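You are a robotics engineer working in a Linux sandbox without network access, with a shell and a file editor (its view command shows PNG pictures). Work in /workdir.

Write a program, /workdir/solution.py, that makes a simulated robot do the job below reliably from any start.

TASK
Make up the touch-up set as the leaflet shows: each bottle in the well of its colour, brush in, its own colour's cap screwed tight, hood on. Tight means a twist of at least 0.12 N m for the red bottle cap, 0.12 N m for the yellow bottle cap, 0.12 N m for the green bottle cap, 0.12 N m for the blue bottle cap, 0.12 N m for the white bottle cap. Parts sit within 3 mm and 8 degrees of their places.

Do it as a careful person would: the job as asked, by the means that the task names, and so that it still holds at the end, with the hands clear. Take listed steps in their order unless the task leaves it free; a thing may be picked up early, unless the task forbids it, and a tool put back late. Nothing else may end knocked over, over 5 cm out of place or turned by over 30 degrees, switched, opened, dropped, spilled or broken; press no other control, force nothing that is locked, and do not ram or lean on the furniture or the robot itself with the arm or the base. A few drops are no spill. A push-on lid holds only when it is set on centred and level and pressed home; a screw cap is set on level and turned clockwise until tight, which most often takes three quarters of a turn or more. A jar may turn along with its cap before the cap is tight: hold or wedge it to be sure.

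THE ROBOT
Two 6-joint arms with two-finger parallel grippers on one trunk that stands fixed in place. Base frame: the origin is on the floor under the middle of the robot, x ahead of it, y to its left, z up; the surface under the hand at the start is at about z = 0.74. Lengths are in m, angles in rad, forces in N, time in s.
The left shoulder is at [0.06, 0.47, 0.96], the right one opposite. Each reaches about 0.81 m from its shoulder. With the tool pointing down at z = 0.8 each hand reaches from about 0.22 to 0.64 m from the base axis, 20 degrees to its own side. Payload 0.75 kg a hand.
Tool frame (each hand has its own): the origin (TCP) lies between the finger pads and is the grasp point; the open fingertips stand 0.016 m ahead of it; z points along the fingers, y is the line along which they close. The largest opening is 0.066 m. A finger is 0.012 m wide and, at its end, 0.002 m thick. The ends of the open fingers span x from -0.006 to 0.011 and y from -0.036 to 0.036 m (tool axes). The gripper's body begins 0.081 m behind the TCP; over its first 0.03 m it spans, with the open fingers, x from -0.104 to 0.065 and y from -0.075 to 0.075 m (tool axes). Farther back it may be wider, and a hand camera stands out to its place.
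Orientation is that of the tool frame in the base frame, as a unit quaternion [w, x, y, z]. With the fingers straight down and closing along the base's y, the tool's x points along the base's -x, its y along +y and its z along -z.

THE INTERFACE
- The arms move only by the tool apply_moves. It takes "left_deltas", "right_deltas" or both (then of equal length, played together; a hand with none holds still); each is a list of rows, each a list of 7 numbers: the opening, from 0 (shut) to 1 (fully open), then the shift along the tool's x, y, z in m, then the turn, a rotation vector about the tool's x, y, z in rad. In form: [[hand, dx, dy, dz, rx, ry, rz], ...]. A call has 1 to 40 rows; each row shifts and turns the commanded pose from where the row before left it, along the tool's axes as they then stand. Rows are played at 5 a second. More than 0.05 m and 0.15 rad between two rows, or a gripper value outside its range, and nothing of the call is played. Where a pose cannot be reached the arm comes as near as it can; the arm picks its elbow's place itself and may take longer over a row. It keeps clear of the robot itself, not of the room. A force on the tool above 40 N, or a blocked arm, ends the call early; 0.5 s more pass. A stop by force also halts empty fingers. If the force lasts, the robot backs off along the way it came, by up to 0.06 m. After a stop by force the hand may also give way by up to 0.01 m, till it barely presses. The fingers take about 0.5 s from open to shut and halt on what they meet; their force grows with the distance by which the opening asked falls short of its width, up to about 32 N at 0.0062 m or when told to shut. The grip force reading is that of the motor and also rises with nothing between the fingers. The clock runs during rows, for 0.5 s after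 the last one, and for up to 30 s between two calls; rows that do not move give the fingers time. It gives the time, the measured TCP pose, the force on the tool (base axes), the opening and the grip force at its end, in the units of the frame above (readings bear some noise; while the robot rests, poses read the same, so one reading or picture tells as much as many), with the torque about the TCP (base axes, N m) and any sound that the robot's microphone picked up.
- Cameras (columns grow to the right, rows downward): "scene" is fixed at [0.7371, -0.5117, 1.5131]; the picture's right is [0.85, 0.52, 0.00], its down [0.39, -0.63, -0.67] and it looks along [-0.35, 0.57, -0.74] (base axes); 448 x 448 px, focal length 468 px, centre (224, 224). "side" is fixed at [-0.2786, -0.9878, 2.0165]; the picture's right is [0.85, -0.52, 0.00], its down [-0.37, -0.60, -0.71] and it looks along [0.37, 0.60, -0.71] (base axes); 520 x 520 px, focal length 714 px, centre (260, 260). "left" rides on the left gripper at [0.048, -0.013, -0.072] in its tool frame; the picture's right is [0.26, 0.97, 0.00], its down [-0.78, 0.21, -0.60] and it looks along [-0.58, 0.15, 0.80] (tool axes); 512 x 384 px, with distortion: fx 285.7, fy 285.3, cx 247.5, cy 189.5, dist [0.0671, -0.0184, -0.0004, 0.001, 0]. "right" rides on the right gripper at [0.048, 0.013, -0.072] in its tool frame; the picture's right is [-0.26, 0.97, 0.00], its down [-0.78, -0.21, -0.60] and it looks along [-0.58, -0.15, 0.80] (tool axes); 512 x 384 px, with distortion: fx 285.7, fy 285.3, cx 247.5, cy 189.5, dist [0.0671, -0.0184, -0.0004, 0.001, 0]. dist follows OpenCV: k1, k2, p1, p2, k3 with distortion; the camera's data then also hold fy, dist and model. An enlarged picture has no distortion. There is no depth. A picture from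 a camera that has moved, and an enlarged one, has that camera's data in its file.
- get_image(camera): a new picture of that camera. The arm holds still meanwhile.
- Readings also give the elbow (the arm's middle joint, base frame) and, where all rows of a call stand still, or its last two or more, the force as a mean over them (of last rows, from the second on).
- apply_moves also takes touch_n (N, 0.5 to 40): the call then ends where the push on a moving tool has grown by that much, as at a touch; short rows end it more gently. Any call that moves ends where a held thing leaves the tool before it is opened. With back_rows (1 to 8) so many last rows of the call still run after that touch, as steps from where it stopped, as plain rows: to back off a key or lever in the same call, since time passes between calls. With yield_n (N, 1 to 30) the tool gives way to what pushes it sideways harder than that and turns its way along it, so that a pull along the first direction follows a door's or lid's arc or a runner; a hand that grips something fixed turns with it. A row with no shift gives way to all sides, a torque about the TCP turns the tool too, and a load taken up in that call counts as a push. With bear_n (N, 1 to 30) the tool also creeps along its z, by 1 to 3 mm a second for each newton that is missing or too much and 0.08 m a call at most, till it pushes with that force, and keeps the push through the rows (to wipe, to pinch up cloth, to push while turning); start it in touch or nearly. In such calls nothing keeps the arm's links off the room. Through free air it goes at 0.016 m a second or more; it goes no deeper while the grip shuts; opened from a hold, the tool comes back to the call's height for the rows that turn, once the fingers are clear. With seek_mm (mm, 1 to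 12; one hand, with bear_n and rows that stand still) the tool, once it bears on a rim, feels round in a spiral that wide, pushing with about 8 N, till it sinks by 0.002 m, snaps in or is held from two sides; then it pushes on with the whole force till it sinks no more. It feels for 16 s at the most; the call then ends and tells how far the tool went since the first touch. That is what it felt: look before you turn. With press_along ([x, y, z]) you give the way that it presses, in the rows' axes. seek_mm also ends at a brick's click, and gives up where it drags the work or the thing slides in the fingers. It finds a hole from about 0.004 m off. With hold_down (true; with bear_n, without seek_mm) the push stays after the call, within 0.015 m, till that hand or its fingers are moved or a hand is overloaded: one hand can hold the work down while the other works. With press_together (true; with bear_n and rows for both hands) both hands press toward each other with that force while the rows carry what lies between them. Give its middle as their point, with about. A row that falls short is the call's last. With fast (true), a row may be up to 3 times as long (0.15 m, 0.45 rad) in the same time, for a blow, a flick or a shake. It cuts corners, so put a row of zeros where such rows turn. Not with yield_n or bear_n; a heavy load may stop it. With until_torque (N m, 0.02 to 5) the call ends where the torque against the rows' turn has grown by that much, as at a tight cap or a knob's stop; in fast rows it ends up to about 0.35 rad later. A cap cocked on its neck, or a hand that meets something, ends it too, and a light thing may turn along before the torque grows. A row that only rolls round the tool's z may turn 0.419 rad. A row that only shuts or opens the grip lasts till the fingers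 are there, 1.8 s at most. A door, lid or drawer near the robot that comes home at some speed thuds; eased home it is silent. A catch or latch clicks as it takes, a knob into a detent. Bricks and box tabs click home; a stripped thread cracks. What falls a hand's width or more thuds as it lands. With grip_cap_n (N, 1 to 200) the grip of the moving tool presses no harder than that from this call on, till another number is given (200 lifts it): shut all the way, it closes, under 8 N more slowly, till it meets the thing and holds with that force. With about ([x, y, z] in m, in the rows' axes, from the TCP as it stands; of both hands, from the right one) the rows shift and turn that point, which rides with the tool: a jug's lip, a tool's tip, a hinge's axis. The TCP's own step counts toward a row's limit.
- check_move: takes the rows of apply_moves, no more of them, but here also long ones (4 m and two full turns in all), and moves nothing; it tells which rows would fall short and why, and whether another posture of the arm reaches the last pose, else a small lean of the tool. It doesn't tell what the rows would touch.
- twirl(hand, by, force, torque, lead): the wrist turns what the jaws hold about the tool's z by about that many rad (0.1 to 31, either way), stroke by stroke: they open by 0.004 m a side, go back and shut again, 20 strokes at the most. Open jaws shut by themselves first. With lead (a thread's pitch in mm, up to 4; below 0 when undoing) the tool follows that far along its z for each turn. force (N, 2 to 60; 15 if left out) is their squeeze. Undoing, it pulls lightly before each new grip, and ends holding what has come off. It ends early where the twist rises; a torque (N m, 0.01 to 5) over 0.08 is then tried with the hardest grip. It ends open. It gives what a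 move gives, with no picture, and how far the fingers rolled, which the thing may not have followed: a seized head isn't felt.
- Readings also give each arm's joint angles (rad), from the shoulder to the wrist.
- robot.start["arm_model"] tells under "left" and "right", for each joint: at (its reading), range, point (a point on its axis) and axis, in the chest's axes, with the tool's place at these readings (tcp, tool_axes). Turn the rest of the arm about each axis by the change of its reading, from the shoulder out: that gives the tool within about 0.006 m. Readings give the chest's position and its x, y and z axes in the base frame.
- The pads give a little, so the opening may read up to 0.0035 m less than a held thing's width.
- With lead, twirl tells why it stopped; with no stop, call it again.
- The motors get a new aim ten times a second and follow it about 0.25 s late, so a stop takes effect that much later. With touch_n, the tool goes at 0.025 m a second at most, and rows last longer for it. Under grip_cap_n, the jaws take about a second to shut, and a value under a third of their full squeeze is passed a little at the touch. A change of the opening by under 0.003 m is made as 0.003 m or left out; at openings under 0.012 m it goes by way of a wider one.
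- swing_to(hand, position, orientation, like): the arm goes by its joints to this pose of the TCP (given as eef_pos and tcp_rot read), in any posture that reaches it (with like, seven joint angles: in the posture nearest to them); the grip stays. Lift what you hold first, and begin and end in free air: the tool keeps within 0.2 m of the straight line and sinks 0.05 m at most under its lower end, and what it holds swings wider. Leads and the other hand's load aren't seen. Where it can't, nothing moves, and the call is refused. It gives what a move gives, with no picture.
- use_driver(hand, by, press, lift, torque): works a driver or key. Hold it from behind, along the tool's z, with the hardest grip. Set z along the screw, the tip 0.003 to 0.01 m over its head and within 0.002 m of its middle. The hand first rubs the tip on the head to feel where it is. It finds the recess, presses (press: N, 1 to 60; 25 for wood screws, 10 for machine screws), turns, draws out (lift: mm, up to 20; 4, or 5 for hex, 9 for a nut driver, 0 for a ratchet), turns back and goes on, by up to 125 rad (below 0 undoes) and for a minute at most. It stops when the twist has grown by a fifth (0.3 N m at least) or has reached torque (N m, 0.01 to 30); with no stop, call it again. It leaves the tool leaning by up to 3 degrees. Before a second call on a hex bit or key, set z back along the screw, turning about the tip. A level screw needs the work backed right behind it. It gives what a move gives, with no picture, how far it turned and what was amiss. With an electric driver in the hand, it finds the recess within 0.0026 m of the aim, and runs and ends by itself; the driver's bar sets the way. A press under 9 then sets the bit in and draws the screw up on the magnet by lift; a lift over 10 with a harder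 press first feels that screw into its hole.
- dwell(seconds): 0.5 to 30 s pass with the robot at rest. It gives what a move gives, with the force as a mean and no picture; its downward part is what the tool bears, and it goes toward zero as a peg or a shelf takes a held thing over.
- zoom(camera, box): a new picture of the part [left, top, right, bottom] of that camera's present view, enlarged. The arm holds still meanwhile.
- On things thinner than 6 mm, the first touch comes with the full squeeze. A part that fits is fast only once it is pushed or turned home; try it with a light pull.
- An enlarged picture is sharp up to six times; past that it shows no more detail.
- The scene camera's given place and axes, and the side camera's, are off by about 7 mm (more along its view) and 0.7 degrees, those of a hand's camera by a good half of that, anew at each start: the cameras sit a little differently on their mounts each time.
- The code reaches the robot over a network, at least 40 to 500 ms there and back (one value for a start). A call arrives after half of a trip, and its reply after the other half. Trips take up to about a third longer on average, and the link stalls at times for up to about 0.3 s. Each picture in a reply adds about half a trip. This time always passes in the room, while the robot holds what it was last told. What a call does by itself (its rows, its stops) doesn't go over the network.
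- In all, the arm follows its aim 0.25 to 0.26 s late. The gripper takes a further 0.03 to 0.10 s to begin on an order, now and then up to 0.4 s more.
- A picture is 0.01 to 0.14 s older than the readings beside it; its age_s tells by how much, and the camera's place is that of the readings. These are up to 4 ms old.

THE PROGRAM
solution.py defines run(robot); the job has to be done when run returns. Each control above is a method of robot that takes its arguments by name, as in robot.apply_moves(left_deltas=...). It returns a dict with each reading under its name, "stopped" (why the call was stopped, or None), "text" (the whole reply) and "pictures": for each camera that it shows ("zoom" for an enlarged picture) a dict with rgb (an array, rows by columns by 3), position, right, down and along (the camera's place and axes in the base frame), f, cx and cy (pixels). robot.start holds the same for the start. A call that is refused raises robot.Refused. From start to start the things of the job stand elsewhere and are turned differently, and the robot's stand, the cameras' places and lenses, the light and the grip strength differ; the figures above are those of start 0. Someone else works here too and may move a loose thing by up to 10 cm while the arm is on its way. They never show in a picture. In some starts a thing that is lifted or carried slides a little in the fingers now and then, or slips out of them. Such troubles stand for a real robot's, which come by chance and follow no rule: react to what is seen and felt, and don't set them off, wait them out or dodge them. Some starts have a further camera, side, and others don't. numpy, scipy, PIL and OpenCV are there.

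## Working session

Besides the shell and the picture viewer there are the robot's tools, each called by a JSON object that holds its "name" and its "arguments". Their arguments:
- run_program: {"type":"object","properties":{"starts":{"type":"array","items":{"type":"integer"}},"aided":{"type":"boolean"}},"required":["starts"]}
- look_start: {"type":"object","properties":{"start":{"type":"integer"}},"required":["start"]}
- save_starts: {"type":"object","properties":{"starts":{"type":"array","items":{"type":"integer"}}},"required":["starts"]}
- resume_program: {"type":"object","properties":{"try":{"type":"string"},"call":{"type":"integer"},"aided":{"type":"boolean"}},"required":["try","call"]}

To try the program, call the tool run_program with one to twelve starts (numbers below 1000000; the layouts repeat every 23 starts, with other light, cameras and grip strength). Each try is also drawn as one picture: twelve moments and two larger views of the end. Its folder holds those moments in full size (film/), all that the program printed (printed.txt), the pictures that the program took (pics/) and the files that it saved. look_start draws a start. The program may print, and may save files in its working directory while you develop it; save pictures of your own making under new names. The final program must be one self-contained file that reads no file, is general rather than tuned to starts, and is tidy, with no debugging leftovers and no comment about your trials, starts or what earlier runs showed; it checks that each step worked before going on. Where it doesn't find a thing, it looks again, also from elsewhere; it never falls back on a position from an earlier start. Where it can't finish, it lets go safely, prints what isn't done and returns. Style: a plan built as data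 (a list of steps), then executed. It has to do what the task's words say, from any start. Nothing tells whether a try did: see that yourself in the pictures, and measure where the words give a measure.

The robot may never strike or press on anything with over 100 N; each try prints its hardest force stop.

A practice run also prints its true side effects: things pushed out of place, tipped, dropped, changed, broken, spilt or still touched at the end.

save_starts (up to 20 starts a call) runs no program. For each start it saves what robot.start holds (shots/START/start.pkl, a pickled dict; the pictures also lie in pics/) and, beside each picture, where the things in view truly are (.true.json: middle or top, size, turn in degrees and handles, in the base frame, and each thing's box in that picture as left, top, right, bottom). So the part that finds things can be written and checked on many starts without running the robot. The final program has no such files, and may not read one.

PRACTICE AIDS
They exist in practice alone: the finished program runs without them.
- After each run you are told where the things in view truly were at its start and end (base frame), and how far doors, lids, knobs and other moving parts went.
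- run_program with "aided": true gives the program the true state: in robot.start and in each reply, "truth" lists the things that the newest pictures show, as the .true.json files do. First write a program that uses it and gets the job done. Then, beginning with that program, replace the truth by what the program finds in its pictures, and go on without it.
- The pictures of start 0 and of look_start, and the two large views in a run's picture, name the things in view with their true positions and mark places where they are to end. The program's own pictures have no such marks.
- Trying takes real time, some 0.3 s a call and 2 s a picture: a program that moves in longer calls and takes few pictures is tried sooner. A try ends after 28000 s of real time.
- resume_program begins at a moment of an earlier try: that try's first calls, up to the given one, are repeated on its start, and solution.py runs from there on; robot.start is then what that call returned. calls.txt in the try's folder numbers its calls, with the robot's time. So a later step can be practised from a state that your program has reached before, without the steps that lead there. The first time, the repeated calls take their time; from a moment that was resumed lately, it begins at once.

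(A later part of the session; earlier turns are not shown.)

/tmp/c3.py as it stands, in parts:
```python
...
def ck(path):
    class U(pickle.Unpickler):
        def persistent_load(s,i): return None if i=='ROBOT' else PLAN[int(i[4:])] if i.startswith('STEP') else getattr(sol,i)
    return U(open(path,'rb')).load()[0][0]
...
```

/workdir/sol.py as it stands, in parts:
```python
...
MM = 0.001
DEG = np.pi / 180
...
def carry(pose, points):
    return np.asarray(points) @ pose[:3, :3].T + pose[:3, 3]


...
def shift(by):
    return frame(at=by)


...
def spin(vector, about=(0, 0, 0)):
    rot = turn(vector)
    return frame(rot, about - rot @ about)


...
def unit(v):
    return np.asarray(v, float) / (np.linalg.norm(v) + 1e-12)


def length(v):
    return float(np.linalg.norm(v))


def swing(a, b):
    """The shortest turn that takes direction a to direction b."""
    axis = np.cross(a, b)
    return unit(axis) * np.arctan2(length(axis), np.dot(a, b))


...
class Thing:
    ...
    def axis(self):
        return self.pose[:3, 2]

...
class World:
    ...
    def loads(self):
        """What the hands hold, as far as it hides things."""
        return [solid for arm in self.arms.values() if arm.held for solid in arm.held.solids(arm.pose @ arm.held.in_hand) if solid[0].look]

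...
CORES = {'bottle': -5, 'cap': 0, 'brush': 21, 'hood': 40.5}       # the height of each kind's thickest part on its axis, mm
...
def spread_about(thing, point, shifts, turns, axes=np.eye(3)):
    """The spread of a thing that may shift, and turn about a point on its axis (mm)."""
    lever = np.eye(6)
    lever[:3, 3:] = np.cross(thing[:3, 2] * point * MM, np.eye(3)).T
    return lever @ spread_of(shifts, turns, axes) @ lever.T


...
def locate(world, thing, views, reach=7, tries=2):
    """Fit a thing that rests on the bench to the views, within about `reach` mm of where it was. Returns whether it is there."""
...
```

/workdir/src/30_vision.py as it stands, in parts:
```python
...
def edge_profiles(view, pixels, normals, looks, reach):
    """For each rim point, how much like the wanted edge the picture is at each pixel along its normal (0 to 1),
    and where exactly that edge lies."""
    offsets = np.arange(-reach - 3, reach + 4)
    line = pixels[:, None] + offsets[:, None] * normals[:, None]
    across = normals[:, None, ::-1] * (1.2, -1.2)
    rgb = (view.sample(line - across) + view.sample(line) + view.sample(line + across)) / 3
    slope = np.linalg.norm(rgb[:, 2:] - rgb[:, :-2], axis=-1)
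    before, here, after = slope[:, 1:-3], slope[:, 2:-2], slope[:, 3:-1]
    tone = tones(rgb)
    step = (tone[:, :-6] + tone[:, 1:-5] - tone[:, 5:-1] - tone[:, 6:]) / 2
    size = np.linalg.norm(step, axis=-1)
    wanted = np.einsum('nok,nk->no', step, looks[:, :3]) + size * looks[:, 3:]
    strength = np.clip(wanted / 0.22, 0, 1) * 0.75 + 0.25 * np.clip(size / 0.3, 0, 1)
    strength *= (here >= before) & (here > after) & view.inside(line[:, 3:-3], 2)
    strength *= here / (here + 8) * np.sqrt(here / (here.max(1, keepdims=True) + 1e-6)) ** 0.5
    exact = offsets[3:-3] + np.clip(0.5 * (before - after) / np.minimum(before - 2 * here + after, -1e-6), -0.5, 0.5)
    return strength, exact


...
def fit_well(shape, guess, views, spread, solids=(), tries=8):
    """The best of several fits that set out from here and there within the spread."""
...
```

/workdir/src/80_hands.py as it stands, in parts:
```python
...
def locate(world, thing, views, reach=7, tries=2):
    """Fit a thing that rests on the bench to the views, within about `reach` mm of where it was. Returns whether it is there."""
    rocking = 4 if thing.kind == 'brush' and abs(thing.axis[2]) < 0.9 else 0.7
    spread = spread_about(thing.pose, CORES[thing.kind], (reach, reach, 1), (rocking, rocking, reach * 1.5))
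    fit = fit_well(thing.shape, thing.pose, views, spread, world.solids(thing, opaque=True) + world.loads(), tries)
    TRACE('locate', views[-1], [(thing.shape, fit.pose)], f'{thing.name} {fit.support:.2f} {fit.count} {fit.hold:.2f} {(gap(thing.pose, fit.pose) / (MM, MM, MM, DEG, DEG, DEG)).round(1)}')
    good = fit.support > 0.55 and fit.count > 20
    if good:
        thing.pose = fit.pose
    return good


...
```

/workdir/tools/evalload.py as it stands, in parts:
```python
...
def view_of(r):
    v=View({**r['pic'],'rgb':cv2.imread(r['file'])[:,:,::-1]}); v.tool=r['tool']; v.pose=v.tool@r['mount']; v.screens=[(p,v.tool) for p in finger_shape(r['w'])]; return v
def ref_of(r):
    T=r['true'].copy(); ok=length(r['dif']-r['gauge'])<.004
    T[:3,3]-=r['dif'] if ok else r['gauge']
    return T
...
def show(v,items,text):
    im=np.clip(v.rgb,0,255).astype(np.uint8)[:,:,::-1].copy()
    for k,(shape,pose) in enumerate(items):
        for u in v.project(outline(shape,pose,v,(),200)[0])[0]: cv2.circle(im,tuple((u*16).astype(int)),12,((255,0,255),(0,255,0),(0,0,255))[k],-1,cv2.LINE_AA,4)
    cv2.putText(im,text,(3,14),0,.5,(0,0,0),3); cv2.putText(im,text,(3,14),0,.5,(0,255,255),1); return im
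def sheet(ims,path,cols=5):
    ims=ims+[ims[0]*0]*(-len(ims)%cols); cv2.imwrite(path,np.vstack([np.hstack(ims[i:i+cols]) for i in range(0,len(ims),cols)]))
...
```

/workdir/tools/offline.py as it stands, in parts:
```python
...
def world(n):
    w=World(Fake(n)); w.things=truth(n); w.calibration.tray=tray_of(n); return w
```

```bash
cd /workdir; cat > tools/evalloc.py <<'E'
from evalload import *
def trial(kind,part,N=3):
    R=[r for r in S if r['tag']=='locate' and r['kind']==kind and r['fn'][2]=='hover' and length(r['dif']-r['gauge'])<.009 and (not os.environ.get('COL') or r['col']==os.environ['COL'])][part::2]; errs=[]; ims=[]
    for r in R:
        dice=np.random.default_rng(r['n']); v=view_of(r); ref=ref_of(r); w=ck(f"{r['d']}/ck/{r['ck']:04d}.pkl"); w.unexplored=[]
        if kind=='hood': ref=ref@spin(Z*np.pi/2)
        for a in w.arms.values(): a.held=None
        cand=[t for t in w.things if t.kind==kind and t.colour==r['col']]; w.things.remove(min(cand,key=lambda t:length(t.at-ref[:3,3])))
        core=carry(ref,Z*CORES[kind]*MM); base=ref
        if kind=='brush' and 0.05<ref[2,2]<.17: base=spin(swing(ref[:3,2],unit(ref[:3,2]*(1,1,0))),core)@ref
        e=[]
        for k in range(N):
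            g=shift(dice.normal(size=3)*(4,4,.5)*MM)@spin(Z*dice.normal()*4*DEG,core)@base
            t=Thing(kind,r['col'],g); ok=sol.locate(w,t,[v],tries=4)
            d=carry(t.pose,Z*CORES[kind]*MM)-core; e.append((length(d)/MM,length(swing(t.axis,ref[:3,2]))/DEG,ok,base is not ref))
            if (e[-1][0]>3.5 or e[-1][1]>5 or not ok) and len(ims)<10 and not any(x[0]>3.5 or x[1]>5 or not x[2] for x in e[:-1]): ims.append(show(v,[(t.shape,t.pose),(t.shape,ref)],f"{r['d'][-3:]} {r['n']} {k} {e[-1][0]:.1f} {e[-1][1]:.0f} {ok}"))
        errs+=e
    return np.array(errs),ims
if __name__=='__main__':
    import multiprocessing as mp
    if len(sys.argv)>2: exec(sys.argv[2],sol.__dict__)
    with mp.Pool(2) as p: res=p.starmap(trial,[(sys.argv[1],0),(sys.argv[1],1)])
    E=np.concatenate([r[0] for r in res]); ims=res[0][1]+res[1][1]; ok=E[:,2]>0
    print(sys.argv[1:],len(E),'notfound',(~ok).sum(),'pos',np.percentile(E[ok,0],[50,90,97,100]).round(1),'>3.5:',(E[ok,0]>3.5).sum(),'ang',np.percentile(E[ok,1],[50,90,97,100]).round(1),'>5:',(E[ok,1]>5).sum(),'rocked',E[:,3].sum())
    if ims: sheet(ims[:15],'/tmp/m.png')
E
export OMP_NUM_THREADS=1 OPENBLAS_NUM_THREADS=1; for k in cap bottle hood brush; do python3 tools/evalloc.py $k; done
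```

```text
['cap'] 177 notfound 1 pos [0.2 0.7 4.2 4.6] >3.5: 9 ang [0.1 0.2 0.3 0.9] >5: 0 rocked 0.0
['bottle'] 189 notfound 0 pos [ 0.2  0.9  1.8 10.9] >3.5: 3 ang [0.2 0.3 0.4 0.6] >5: 0 rocked 0.0
['hood'] 30 notfound 0 pos [0.2 0.7 0.8 0.8] >3.5: 0 ang [0.  0.1 0.2 0.2] >5: 0 rocked 0.0
['brush'] 306 notfound 23 pos [0.5 1.6 2.9 6.7] >3.5: 5 ang [0.5 1.8 3.8 6.4] >5: 4 rocked 30.0
```

View /tmp/m.png

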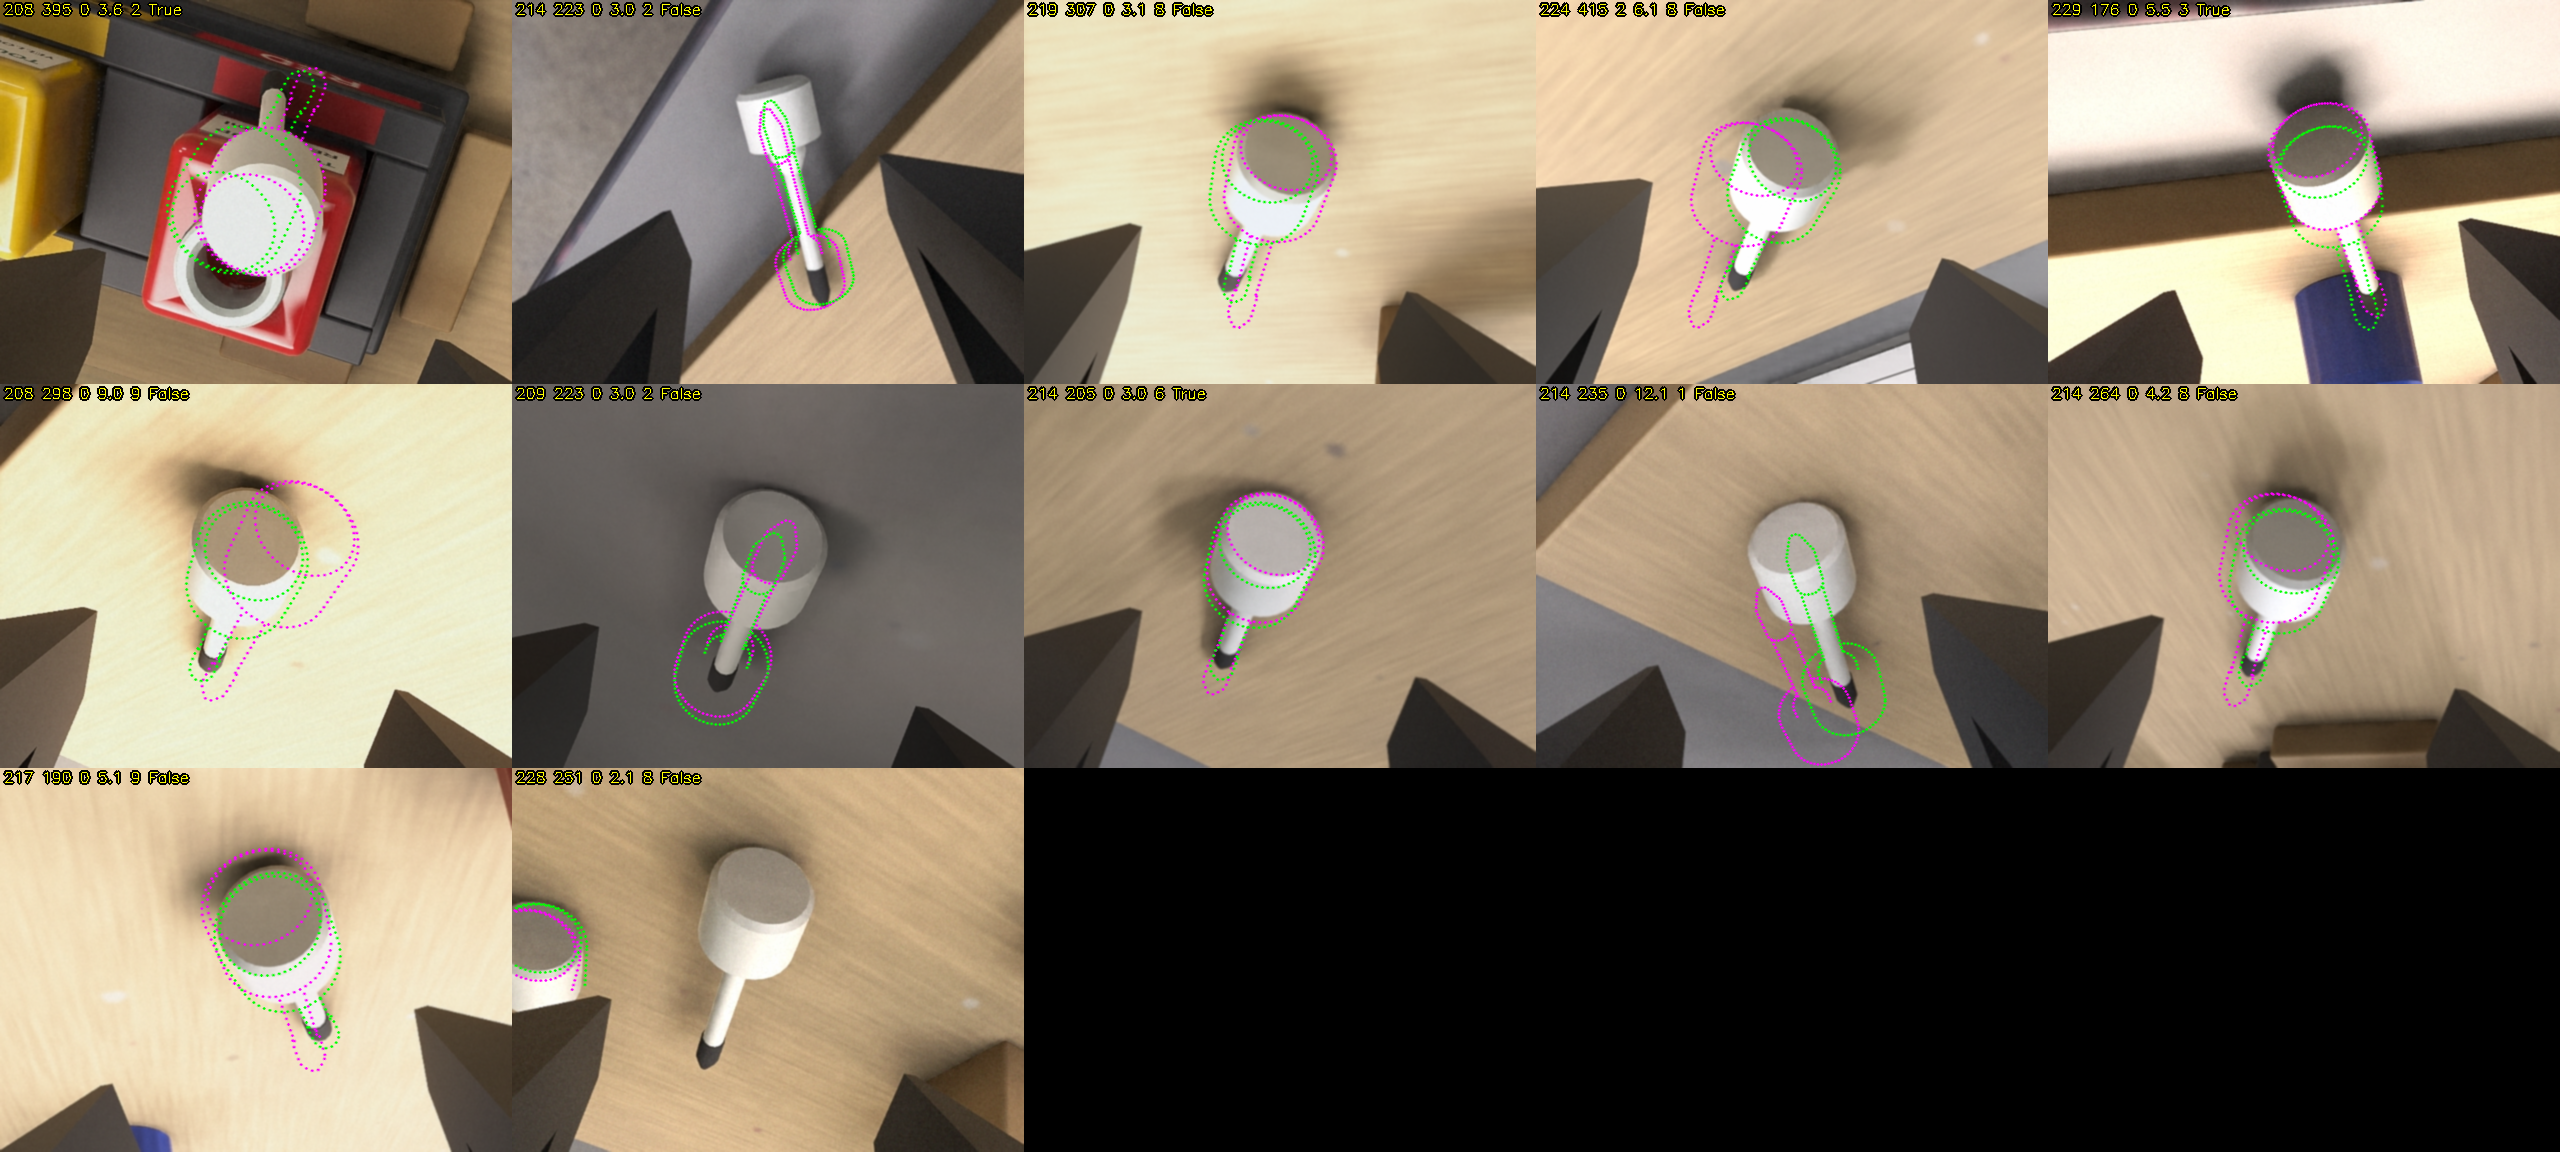

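```bash
cd /workdir; python3 - <<'E'
def sub(f,a,b):
    s=open('src/'+f).read(); assert s.count(a)==1,(f,a,s.count(a)); open('src/'+f,'w').write(s.replace(a,b))
sub('80_hands.py','''    rocking = 4 if thing.kind == 'brush' and abs(thing.axis[2]) < 0.9 else 0.7
    spread = spread_about(thing.pose, CORES[thing.kind], (reach, reach, 1), (rocking, rocking, reach * 1.5))
    fit = fit_well(thing.shape, thing.pose, views, spread, world.solids(thing, opaque=True) + world.loads(), tries)
''','''    rocks, core = thing.kind == 'brush' and abs(thing.axis[2]) < 0.9, CORES[thing.kind]
    spread = spread_about(thing.pose, core, (reach, reach, 1), (0.7 + 2.3 * rocks, 0.7 + 2.3 * rocks, reach * 1.5))
    guesses = [spin(unit(np.cross(thing.axis, Z)) * rock * DEG, carry(thing.pose, core * MM * Z)) @ thing.pose for rock in (0, 8, -8)[:1 + 2 * rocks]]
    solids = world.solids(thing, opaque=True) + world.loads()
    fit = max((fit_well(thing.shape, guess, views, spread, solids, tries) for guess in guesses), key=lambda fit: fit.support + fit.hold)
''')
s=open('tools/evalloc.py').read()
s=s.replace("and length(r['dif']-r['gauge'])<.009","and (r['d'][-3:],r['n']) not in (('208',395),('214',223),('209',223),('214',235),('228',251)) and length(r['dif']-r['gauge'])<.009")
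open('tools/evalloc.py','w').write(s)
E
tools/build.sh tools/trace.py; export OMP_NUM_THREADS=1 OPENBLAS_NUM_THREADS=1;  python3 tools/evalloc.py brush; cp /tmp/m.png /tmp/m1.png; sed -i "s/    wanted = np.einsum('nok,nk->no', step, looks\[:, :3\]) + size \* looks\[:, 3:\]/    wanted = np.maximum(np.einsum('nok,nk->no', step, looks[:, :3]), size * looks[:, 3:])/" src/30_vision.py; tools/build.sh tools/trace.py; for a in 0.3 0.6; do python3 tools/evalloc.py brush "LOOKS['white']=(1.2,-.3,-1.2,$a)"; done;  for a in 0 0.3 0.6; do for k in cap bottle; do COL=white python3 tools/evalloc.py $k "LOOKS['white']=(1.2,-.3,-1.2,$a)"; done; done
```

```text
['brush'] 291 notfound 0 pos [0.5 1.9 3.  6.7] >3.5: 5 ang [0.6 1.9 5.7 7.7] >5: 12 rocked 30.0
['brush', "LOOKS['white']=(1.2,-.3,-1.2,0.3)"] 291 notfound 0 pos [0.5 1.8 3.  6.2] >3.5: 4 ang [0.6 1.9 6.6 7.9] >5: 16 rocked 30.0
['brush', "LOOKS['white']=(1.2,-.3,-1.2,0.6)"] 291 notfound 0 pos [0.5 1.8 2.9 6.1] >3.5: 5 ang [0.5 1.9 6.6 7.9] >5: 15 rocked 30.0
['cap', "LOOKS['white']=(1.2,-.3,-1.2,0)"] 30 notfound 0 pos [0.3 1.3 4.4 4.6] >3.5: 3 ang [0.1 0.2 0.6 0.7] >5: 0 rocked 0.0
['bottle', "LOOKS['white']=(1.2,-.3,-1.2,0)"] 42 notfound 0 pos [0.2 0.4 0.5 0.5] >3.5: 0 ang [0.2 0.4 0.6 0.6] >5: 0 rocked 0.0
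['cap', "LOOKS['white']=(1.2,-.3,-1.2,0.3)"] 30 notfound 0 pos [0.3 1.3 4.5 4.6] >3.5: 3 ang [0.1 0.2 0.6 0.7] >5: 0 rocked 0.0
['bottle', "LOOKS['white']=(1.2,-.3,-1.2,0.3)"] 42 notfound 0 pos [0.2 0.4 0.5 0.5] >3.5: 0 ang [0.2 0.4 0.6 0.6] >5: 0 rocked 0.0
['cap', "LOOKS['white']=(1.2,-.3,-1.2,0.6)"] 30 notfound 0 pos [0.3 1.3 4.3 4.6] >3.5: 3 ang [0.1 0.2 0.6 0.7] >5: 0 rocked 0.0
['bottle', "LOOKS['white']=(1.2,-.3,-1.2,0.6)"] 42 notfound 0 pos [0.2 0.4 0.5 0.5] >3.5: 0 ang [0.2 0.4 0.6 0.6] >5: 0 rocked 0.0
```

View /tmp/m1.png

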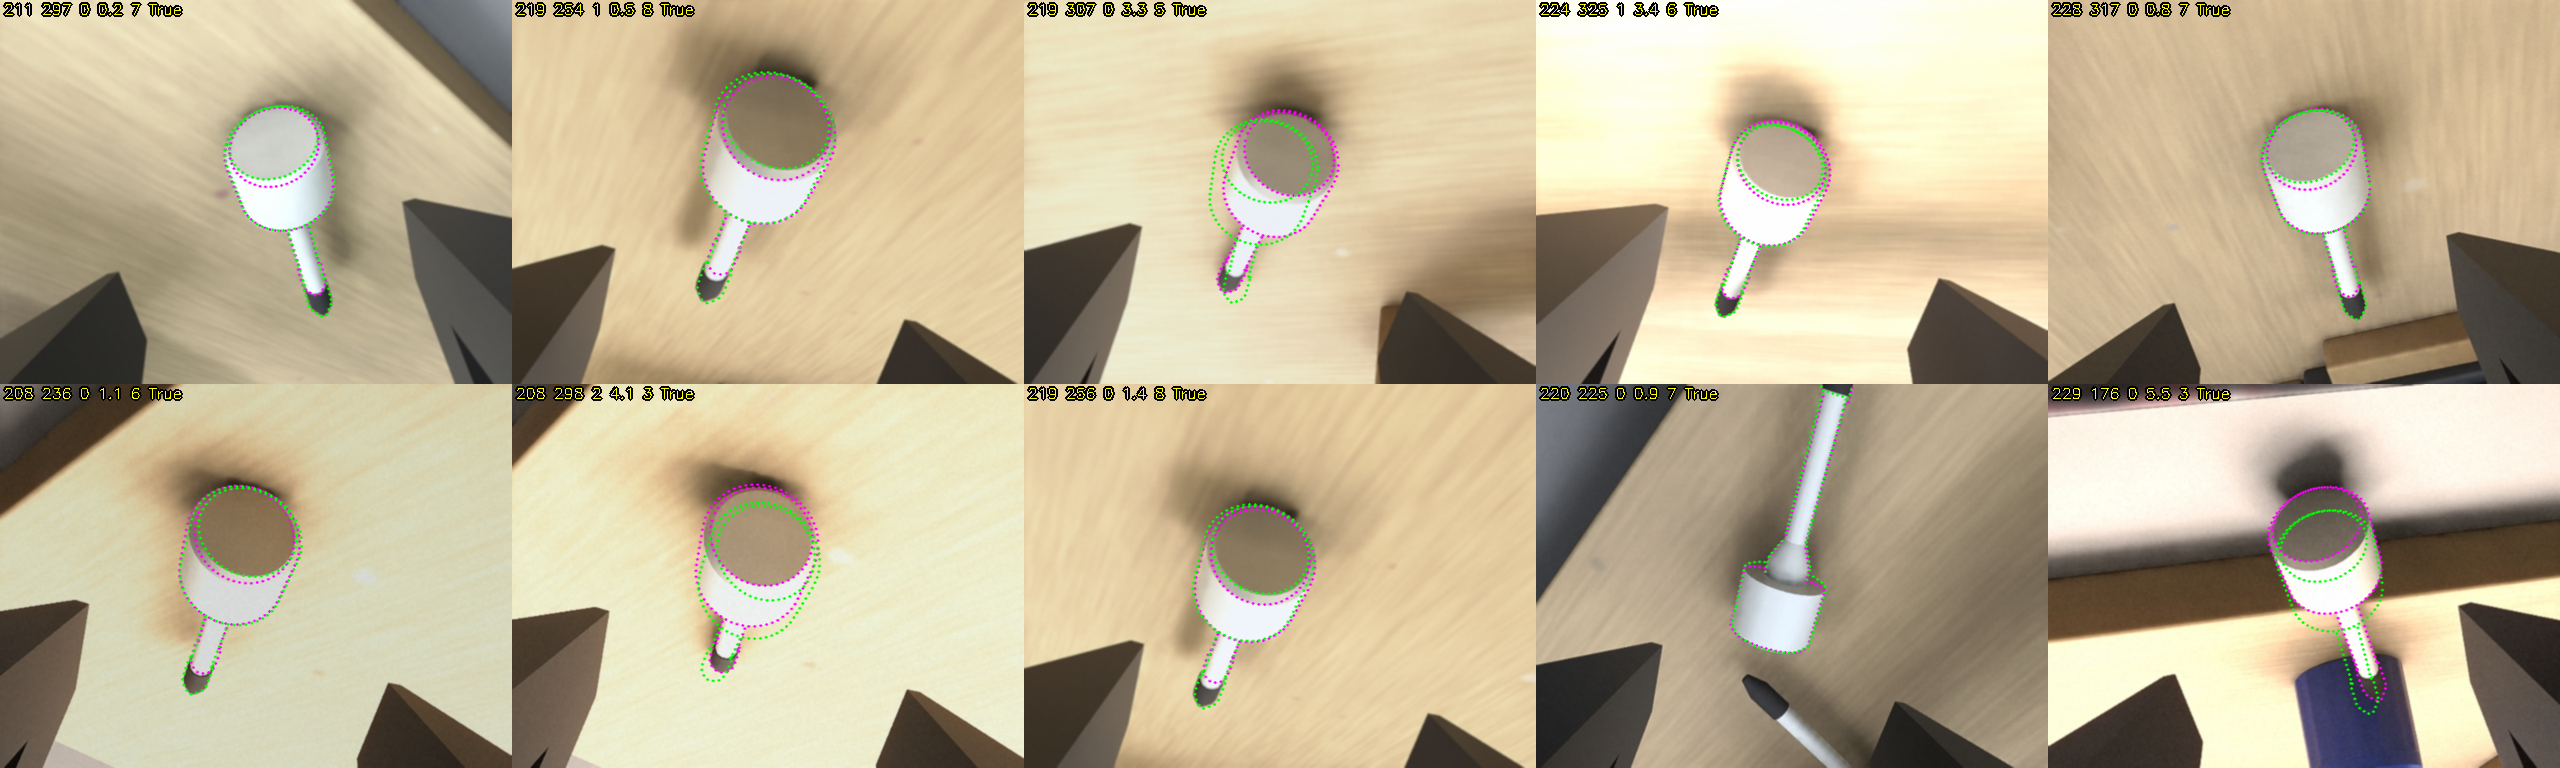

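```bash
cd /workdir && ls && wc -l src/*.py && ls runs | tail -15
```

```text
__pycache__
pics
runs
shots
sol.py
solution.py
src
start0
tools
view
    21 src/00_head.py
   135 src/10_geometry.py
   106 src/20_shapes.py
   258 src/30_vision.py
   204 src/40_arm.py
    76 src/50_calibration.py
   249 src/60_world.py
   237 src/62_finding.py
    56 src/63_marks.py
   107 src/65_survey.py
   210 src/70_plan.py
   180 src/80_hands.py
   280 src/90_job.py
  2119 total
024_start18
025_start5
026_start5
027_start208
027_start209
027_start211
027_start214
027_start215
027_start217
027_start219
027_start220
027_start222
027_start224
027_start228
027_start229
```

```bash
cd /workdir && cat src/00_head.py src/10_geometry.py src/20_shapes.py
```

```text
"""Make up the touch-up set: bottles into their wells, brushes in, caps screwed on, hood on."""
import collections
import contextlib
import copy
import itertools
from dataclasses import dataclass, replace

import cv2
import numpy as np
from scipy import linalg, ndimage
from scipy.spatial import ConvexHull
from scipy.spatial.transform import Rotation

MM = 0.001
DEG = np.pi / 180
X, Y, Z = np.eye(3)
DOWN = np.diag([-1.0, 1, -1])


def TRACE(*args):
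    pass
# ---------------------------------------------------------------- poses

def frame(rot=np.eye(3), at=(0, 0, 0)):
    pose = np.eye(4)
    pose[:3, :3], pose[:3, 3] = rot, at
    return pose


def inv(pose):
    rot = pose[:3, :3].T
    return frame(rot, -rot @ pose[:3, 3])


def carry(pose, points):
    return np.asarray(points) @ pose[:3, :3].T + pose[:3, 3]


def turn(vector):
    return cv2.Rodrigues(np.array(vector, float))[0]


def turn_of(rot):
    return Rotation.from_matrix(rot).as_rotvec()


def shift(by):
    return frame(at=by)


def raised(pose, by):
    return shift(Z * by) @ pose


def spin(vector, about=(0, 0, 0)):
    rot = turn(vector)
    return frame(rot, about - rot @ about)


def nudged(pose, delta):
    """The pose shifted by delta[:3] and turned about its own origin by delta[3:], in the outer axes."""
    return frame(turn(delta[3:]) @ pose[:3, :3], pose[:3, 3] + delta[:3])


def gap(a, b):
    """The delta that nudges pose a to pose b."""
    return np.r_[b[:3, 3] - a[:3, 3], turn_of(b[:3, :3] @ a[:3, :3].T)]


def unit(v):
    return np.asarray(v, float) / (np.linalg.norm(v) + 1e-12)


def length(v):
    return float(np.linalg.norm(v))


def swing(a, b):
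    """The shortest turn that takes direction a to direction b."""
    axis = np.cross(a, b)
    return unit(axis) * np.arctan2(length(axis), np.dot(a, b))


def wrap(angle):
    return (angle + np.pi) % (2 * np.pi) - np.pi


def heading(v):
    return float(np.arctan2(v[1], v[0]))


def level(angle):
    return np.array([np.cos(angle), np.sin(angle), 0.0])


YAWS = np.array([spin(Z * k * 15 * DEG) for k in range(24)])


# ---------------------------------------------------------------- convex pieces

class Piece:
    """A convex solid, or a flat mark that faces one way. `look` names how it stands out in a picture."""

    def __init__(self, points, look=None, facing=None, coarse=None):
        self.points, self.look, self.facing = np.array(points, float), look, facing
        self.middle = self.points.mean(0)
        self.radius = np.linalg.norm(self.points - self.middle, axis=1).max()
        self.box = np.array(list(itertools.product(*zip(self.points.min(0), self.points.max(0)))))
        self.planes = None
        if facing is None:
            hull = ConvexHull(self.points if coarse is None else coarse)
            self.planes = np.unique(hull.equations.round(6), axis=0)

    def distance(self, points):
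        """Distance of points from the solid, negative inside; a little short beside its edges."""
        return (points @ self.planes[:, :3].T + self.planes[:, 3]).max(-1)

    def hides(self, points, eye, grow):
        """Whether the solid, grown by `grow`, lies between each point and the eye."""
        start = points @ self.planes[:, :3].T + self.planes[:, 3] - grow
        slope = (eye - points) @ self.planes[:, :3].T
        cross = -start / np.where(abs(slope) < 1e-12, 1e-12, slope)
        enter = np.where(slope < 0, cross, 0).max(1)
        leave = np.where(slope >= 0, cross, 1).min(1)
        return enter < leave


def ring(radius, z, sides=40):
    a = np.arange(sides) * 2 * np.pi / sides
    return np.c_[radius * np.cos(a), radius * np.sin(a), np.full(sides, z)] * MM


def lathe(profile, look):
    """A round solid about z from (radius, z) pairs in mm."""
    return Piece(np.vstack([ring(r, z) for r, z in profile]), look,
                 coarse=np.vstack([ring(r, z, 12) for r, z in profile]))


def disc(radius, z, look, facing=Z):
    return Piece(ring(radius, z), look, facing)


def corners(xs, ys, zs):
    return np.array(list(itertools.product(xs, ys, zs)), float) * MM


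def block(xs, ys, zs, look=None):
    return Piece(corners(xs, ys, zs), look)


def rounded(xs, ys, zs, radius):
    """Points on a box (mm) with rounded edges."""
    ways = np.array([unit(w) for w in itertools.product((0, 0.45, 1), repeat=3) if max(w) == 1])
    signs = corners((-1, 1), (-1, 1), (-1, 1)) / MM
    inner = corners(xs, ys, zs) - signs * radius * MM
    return (inner[:, None] + signs[:, None] * ways * radius * MM).reshape(-1, 3)
# ---------------------------------------------------------------- the things, in mm, each about its own middle

COLOURS = ('white', 'blue', 'green', 'yellow', 'red')
TABLE_Z, BOARD_Z, TRAY_Z = 0.740, 0.752, 0.782
WELL_PITCH = 50


def bottle_shape(colour):
    return [Piece(rounded((-15, 15), (-15, 15), (-28.5, 17.7), 3.1), colour, coarse=corners((-15, 15), (-15, 15), (-28.5, 17.3))),
            lathe([(8.73, 17.7), (8.73, 27.8)], 'pale'),
            disc(5.55, 27.8, 'dark')]


def cap_shape(colour):
    return [lathe([(12.8, -13.3), (12.8, 11.7), (11.3, 13.3)], colour),
            disc(11.3, 13.3, 'crease'),
            disc(10.5, -13.3, 'dark', -Z)]


def brush_shape(look):
    """Its head is white, or shaded between the fingers."""
    return [lathe([(8, 15), (8, 26), (7, 27)], look),
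            disc(7, 27, 'crease' if look == 'white' else look),
            lathe([(2, 8), (4, 12), (4, 15)], look),
            lathe([(2, -15.6), (2, 8)], 'white'),
            lathe([(1, -26.7), (2.4, -22.5), (2.4, -15.6)], 'dark')]


def tray_shape():
    """The origin lies in the middle of the top, the wells along y."""
    pieces = [block((-23.8, 23.8), (-125.7, 125.7), (-20, -0.4), 'dark'), block((-27.7, 27.7), (-129.5, 129.5), (-29.2, -20), 'dark')]
    for k, colour in enumerate(COLOURS):
        y, look = (k - 2) * WELL_PITCH, 'bright' if colour == 'white' else colour
        pieces += [Piece(corners((side * 16.2, side * 23.3), (y - 15.1, y + 15.1), (0,)), look, Z) for side in (1, -1)]
        pieces.append(Piece(corners((-24.2,), (y - 21, y + 21), (-13.1, -3)), look, -X))
    return pieces


def rack_shape():
    """The rack and the cleats, which are fixed to the board round the tray."""
    pieces = [RACK_BAR]
    for side in (1, -1):
        pieces += [block((-115, -85), (side * 100, side * 110), (-30, 13.7)), block((-20, 20), (side * 131, side * 143), (-30, -21))]
        pieces += [block((end * 29, end * 41), (side * 95, side * 125), (-30, -21)) for end in (1, -1)]
    return pieces + [Piece(ring(4.3, 13.75, 16) + np.array([-100, k * 40, 0]) * MM, 'dark', Z) for k in range(-2, 3)]


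# The bench, in the tray's frame.
TRAY = tray_shape()
RACK_BAR = block((-115, -85), (-100, 100), (5.7, 13.7))
BOARD = block((-199, 120), (-360, 360), (-42, -30))
TABLE = block((-235, 600), (-900, 620), (-80, -42))
LEAFLET = Piece(np.vstack([corners((150, 400), (-250, 230), (-42,)), corners((290, 400), (-250, 230), (240,))]))
WALL = block((-900, 900), (620, 800), (-42, 900))
BENCH = TRAY + rack_shape() + [BOARD, LEAFLET, TABLE]


def finger_shape(opening):
    """Both fingers in the tool frame, `opening` m apart."""
    wedge = np.vstack([corners((-1.9, 8.1), (0, 1.7), (16,)), corners((-21.2, 18.8), (25.7,), (-38,)),
                       corners((-25.5, 21.2), (6.5, 26.1), (-50,))])
    bulge = np.vstack([ring(9.55, y, 16)[:, [0, 2, 1]] + np.array([x, 0, z]) * MM
                       for x, z in ((-16.4, -51.3), (17.65, -49.5)) for y in (6.6, 26.1)])
    foot = corners((-19, 21), (6, 26), (-81, -58))
    return [Piece((points + Y * opening / 2) * (1, side, 1), look)
            for side in (1, -1) for points, look in ((wedge, 'dark'), (bulge, 'dark'), (foot, None))]


def hood_shape(_):
    """The long side lies along y."""
    return [Piece(rounded((-7, 7), (-24.9, 24.9), (31.5, 49.5), 3), 'dark', coarse=corners((-7, 7), (-25, 25), (31.5, 49.5))),
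            block((-28, 28), (-130, 130), (-49.5, 31.5))]


def gripper_balls(opening, mount):
    """Points and balls that outline the gripper in the tool frame: rows of x, y, z and radius."""
    balls = []
    for z in (16, 11, 6, 0, -7, -15, -24, -34, -44, -54, -61):
        low, high = np.interp(z, (-61, -52, 16), (-21, -26, -1.9)), np.interp(z, (-61, -50, -38, 16), (22, 27, 20, 8.1))
        inner, outer = np.interp(z, (-50, 16), (6.5, 0)), np.interp(z, (-38, 16), (26, 1.7))
        xs, ys = np.linspace(low, high, 3 if z > -10 else 4), np.linspace(inner, outer, 2 if z > -10 else 3)
        rim = [(x, y) for x in xs for y in ys if x in xs[[0, -1]] or y in ys[[0, -1]]]
        balls += [(x, way * (y + opening / MM / 2), z, 0) for x, y in rim for way in (1, -1)]
    balls += [(x, y, -87, 12) for x in (-10, 10) for y in np.linspace(-67, 67, 7)]
    balls += [(x, y, z, 11) for x, z in ((-95, -107), (-99, -120), (-82, -112), (-68, -119), (-73, -131)) for y in (-12, 12)]
    balls += [(*carry(mount, -0.008 * Z) / MM, 14), (32, mount[1, 3] / MM, -90, 12), (-44, 0, -126, 16)]
    balls += [(0, 0, z, 36) for z in (-125, -160, -200)]
    return np.array(balls) * MM


def skin(shape):
    """Points all over a shape's solids."""
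    points = []
    for piece in shape:
        if piece.planes is not None:
            low, high = piece.box[0], piece.box[-1]
            counts = np.clip((high - low) / 0.008, 1, 12).astype(int) + 2
            grid = np.array(list(itertools.product(*map(np.linspace, low, high, counts))))
            ways = grid[((grid == low) | (grid == high)).any(1)] - piece.middle
            slopes = ways @ piece.planes[:, :3].T / -(piece.planes[:, :3] @ piece.middle + piece.planes[:, 3])
            points.append(piece.middle + ways / slopes.max(1, keepdims=True))
    return np.vstack(points)


SHAPES = {'bottle': bottle_shape, 'brush': brush_shape, 'cap': cap_shape, 'hood': hood_shape}
SKINS = {kind: skin(shape('white')) for kind, shape in SHAPES.items()}
```

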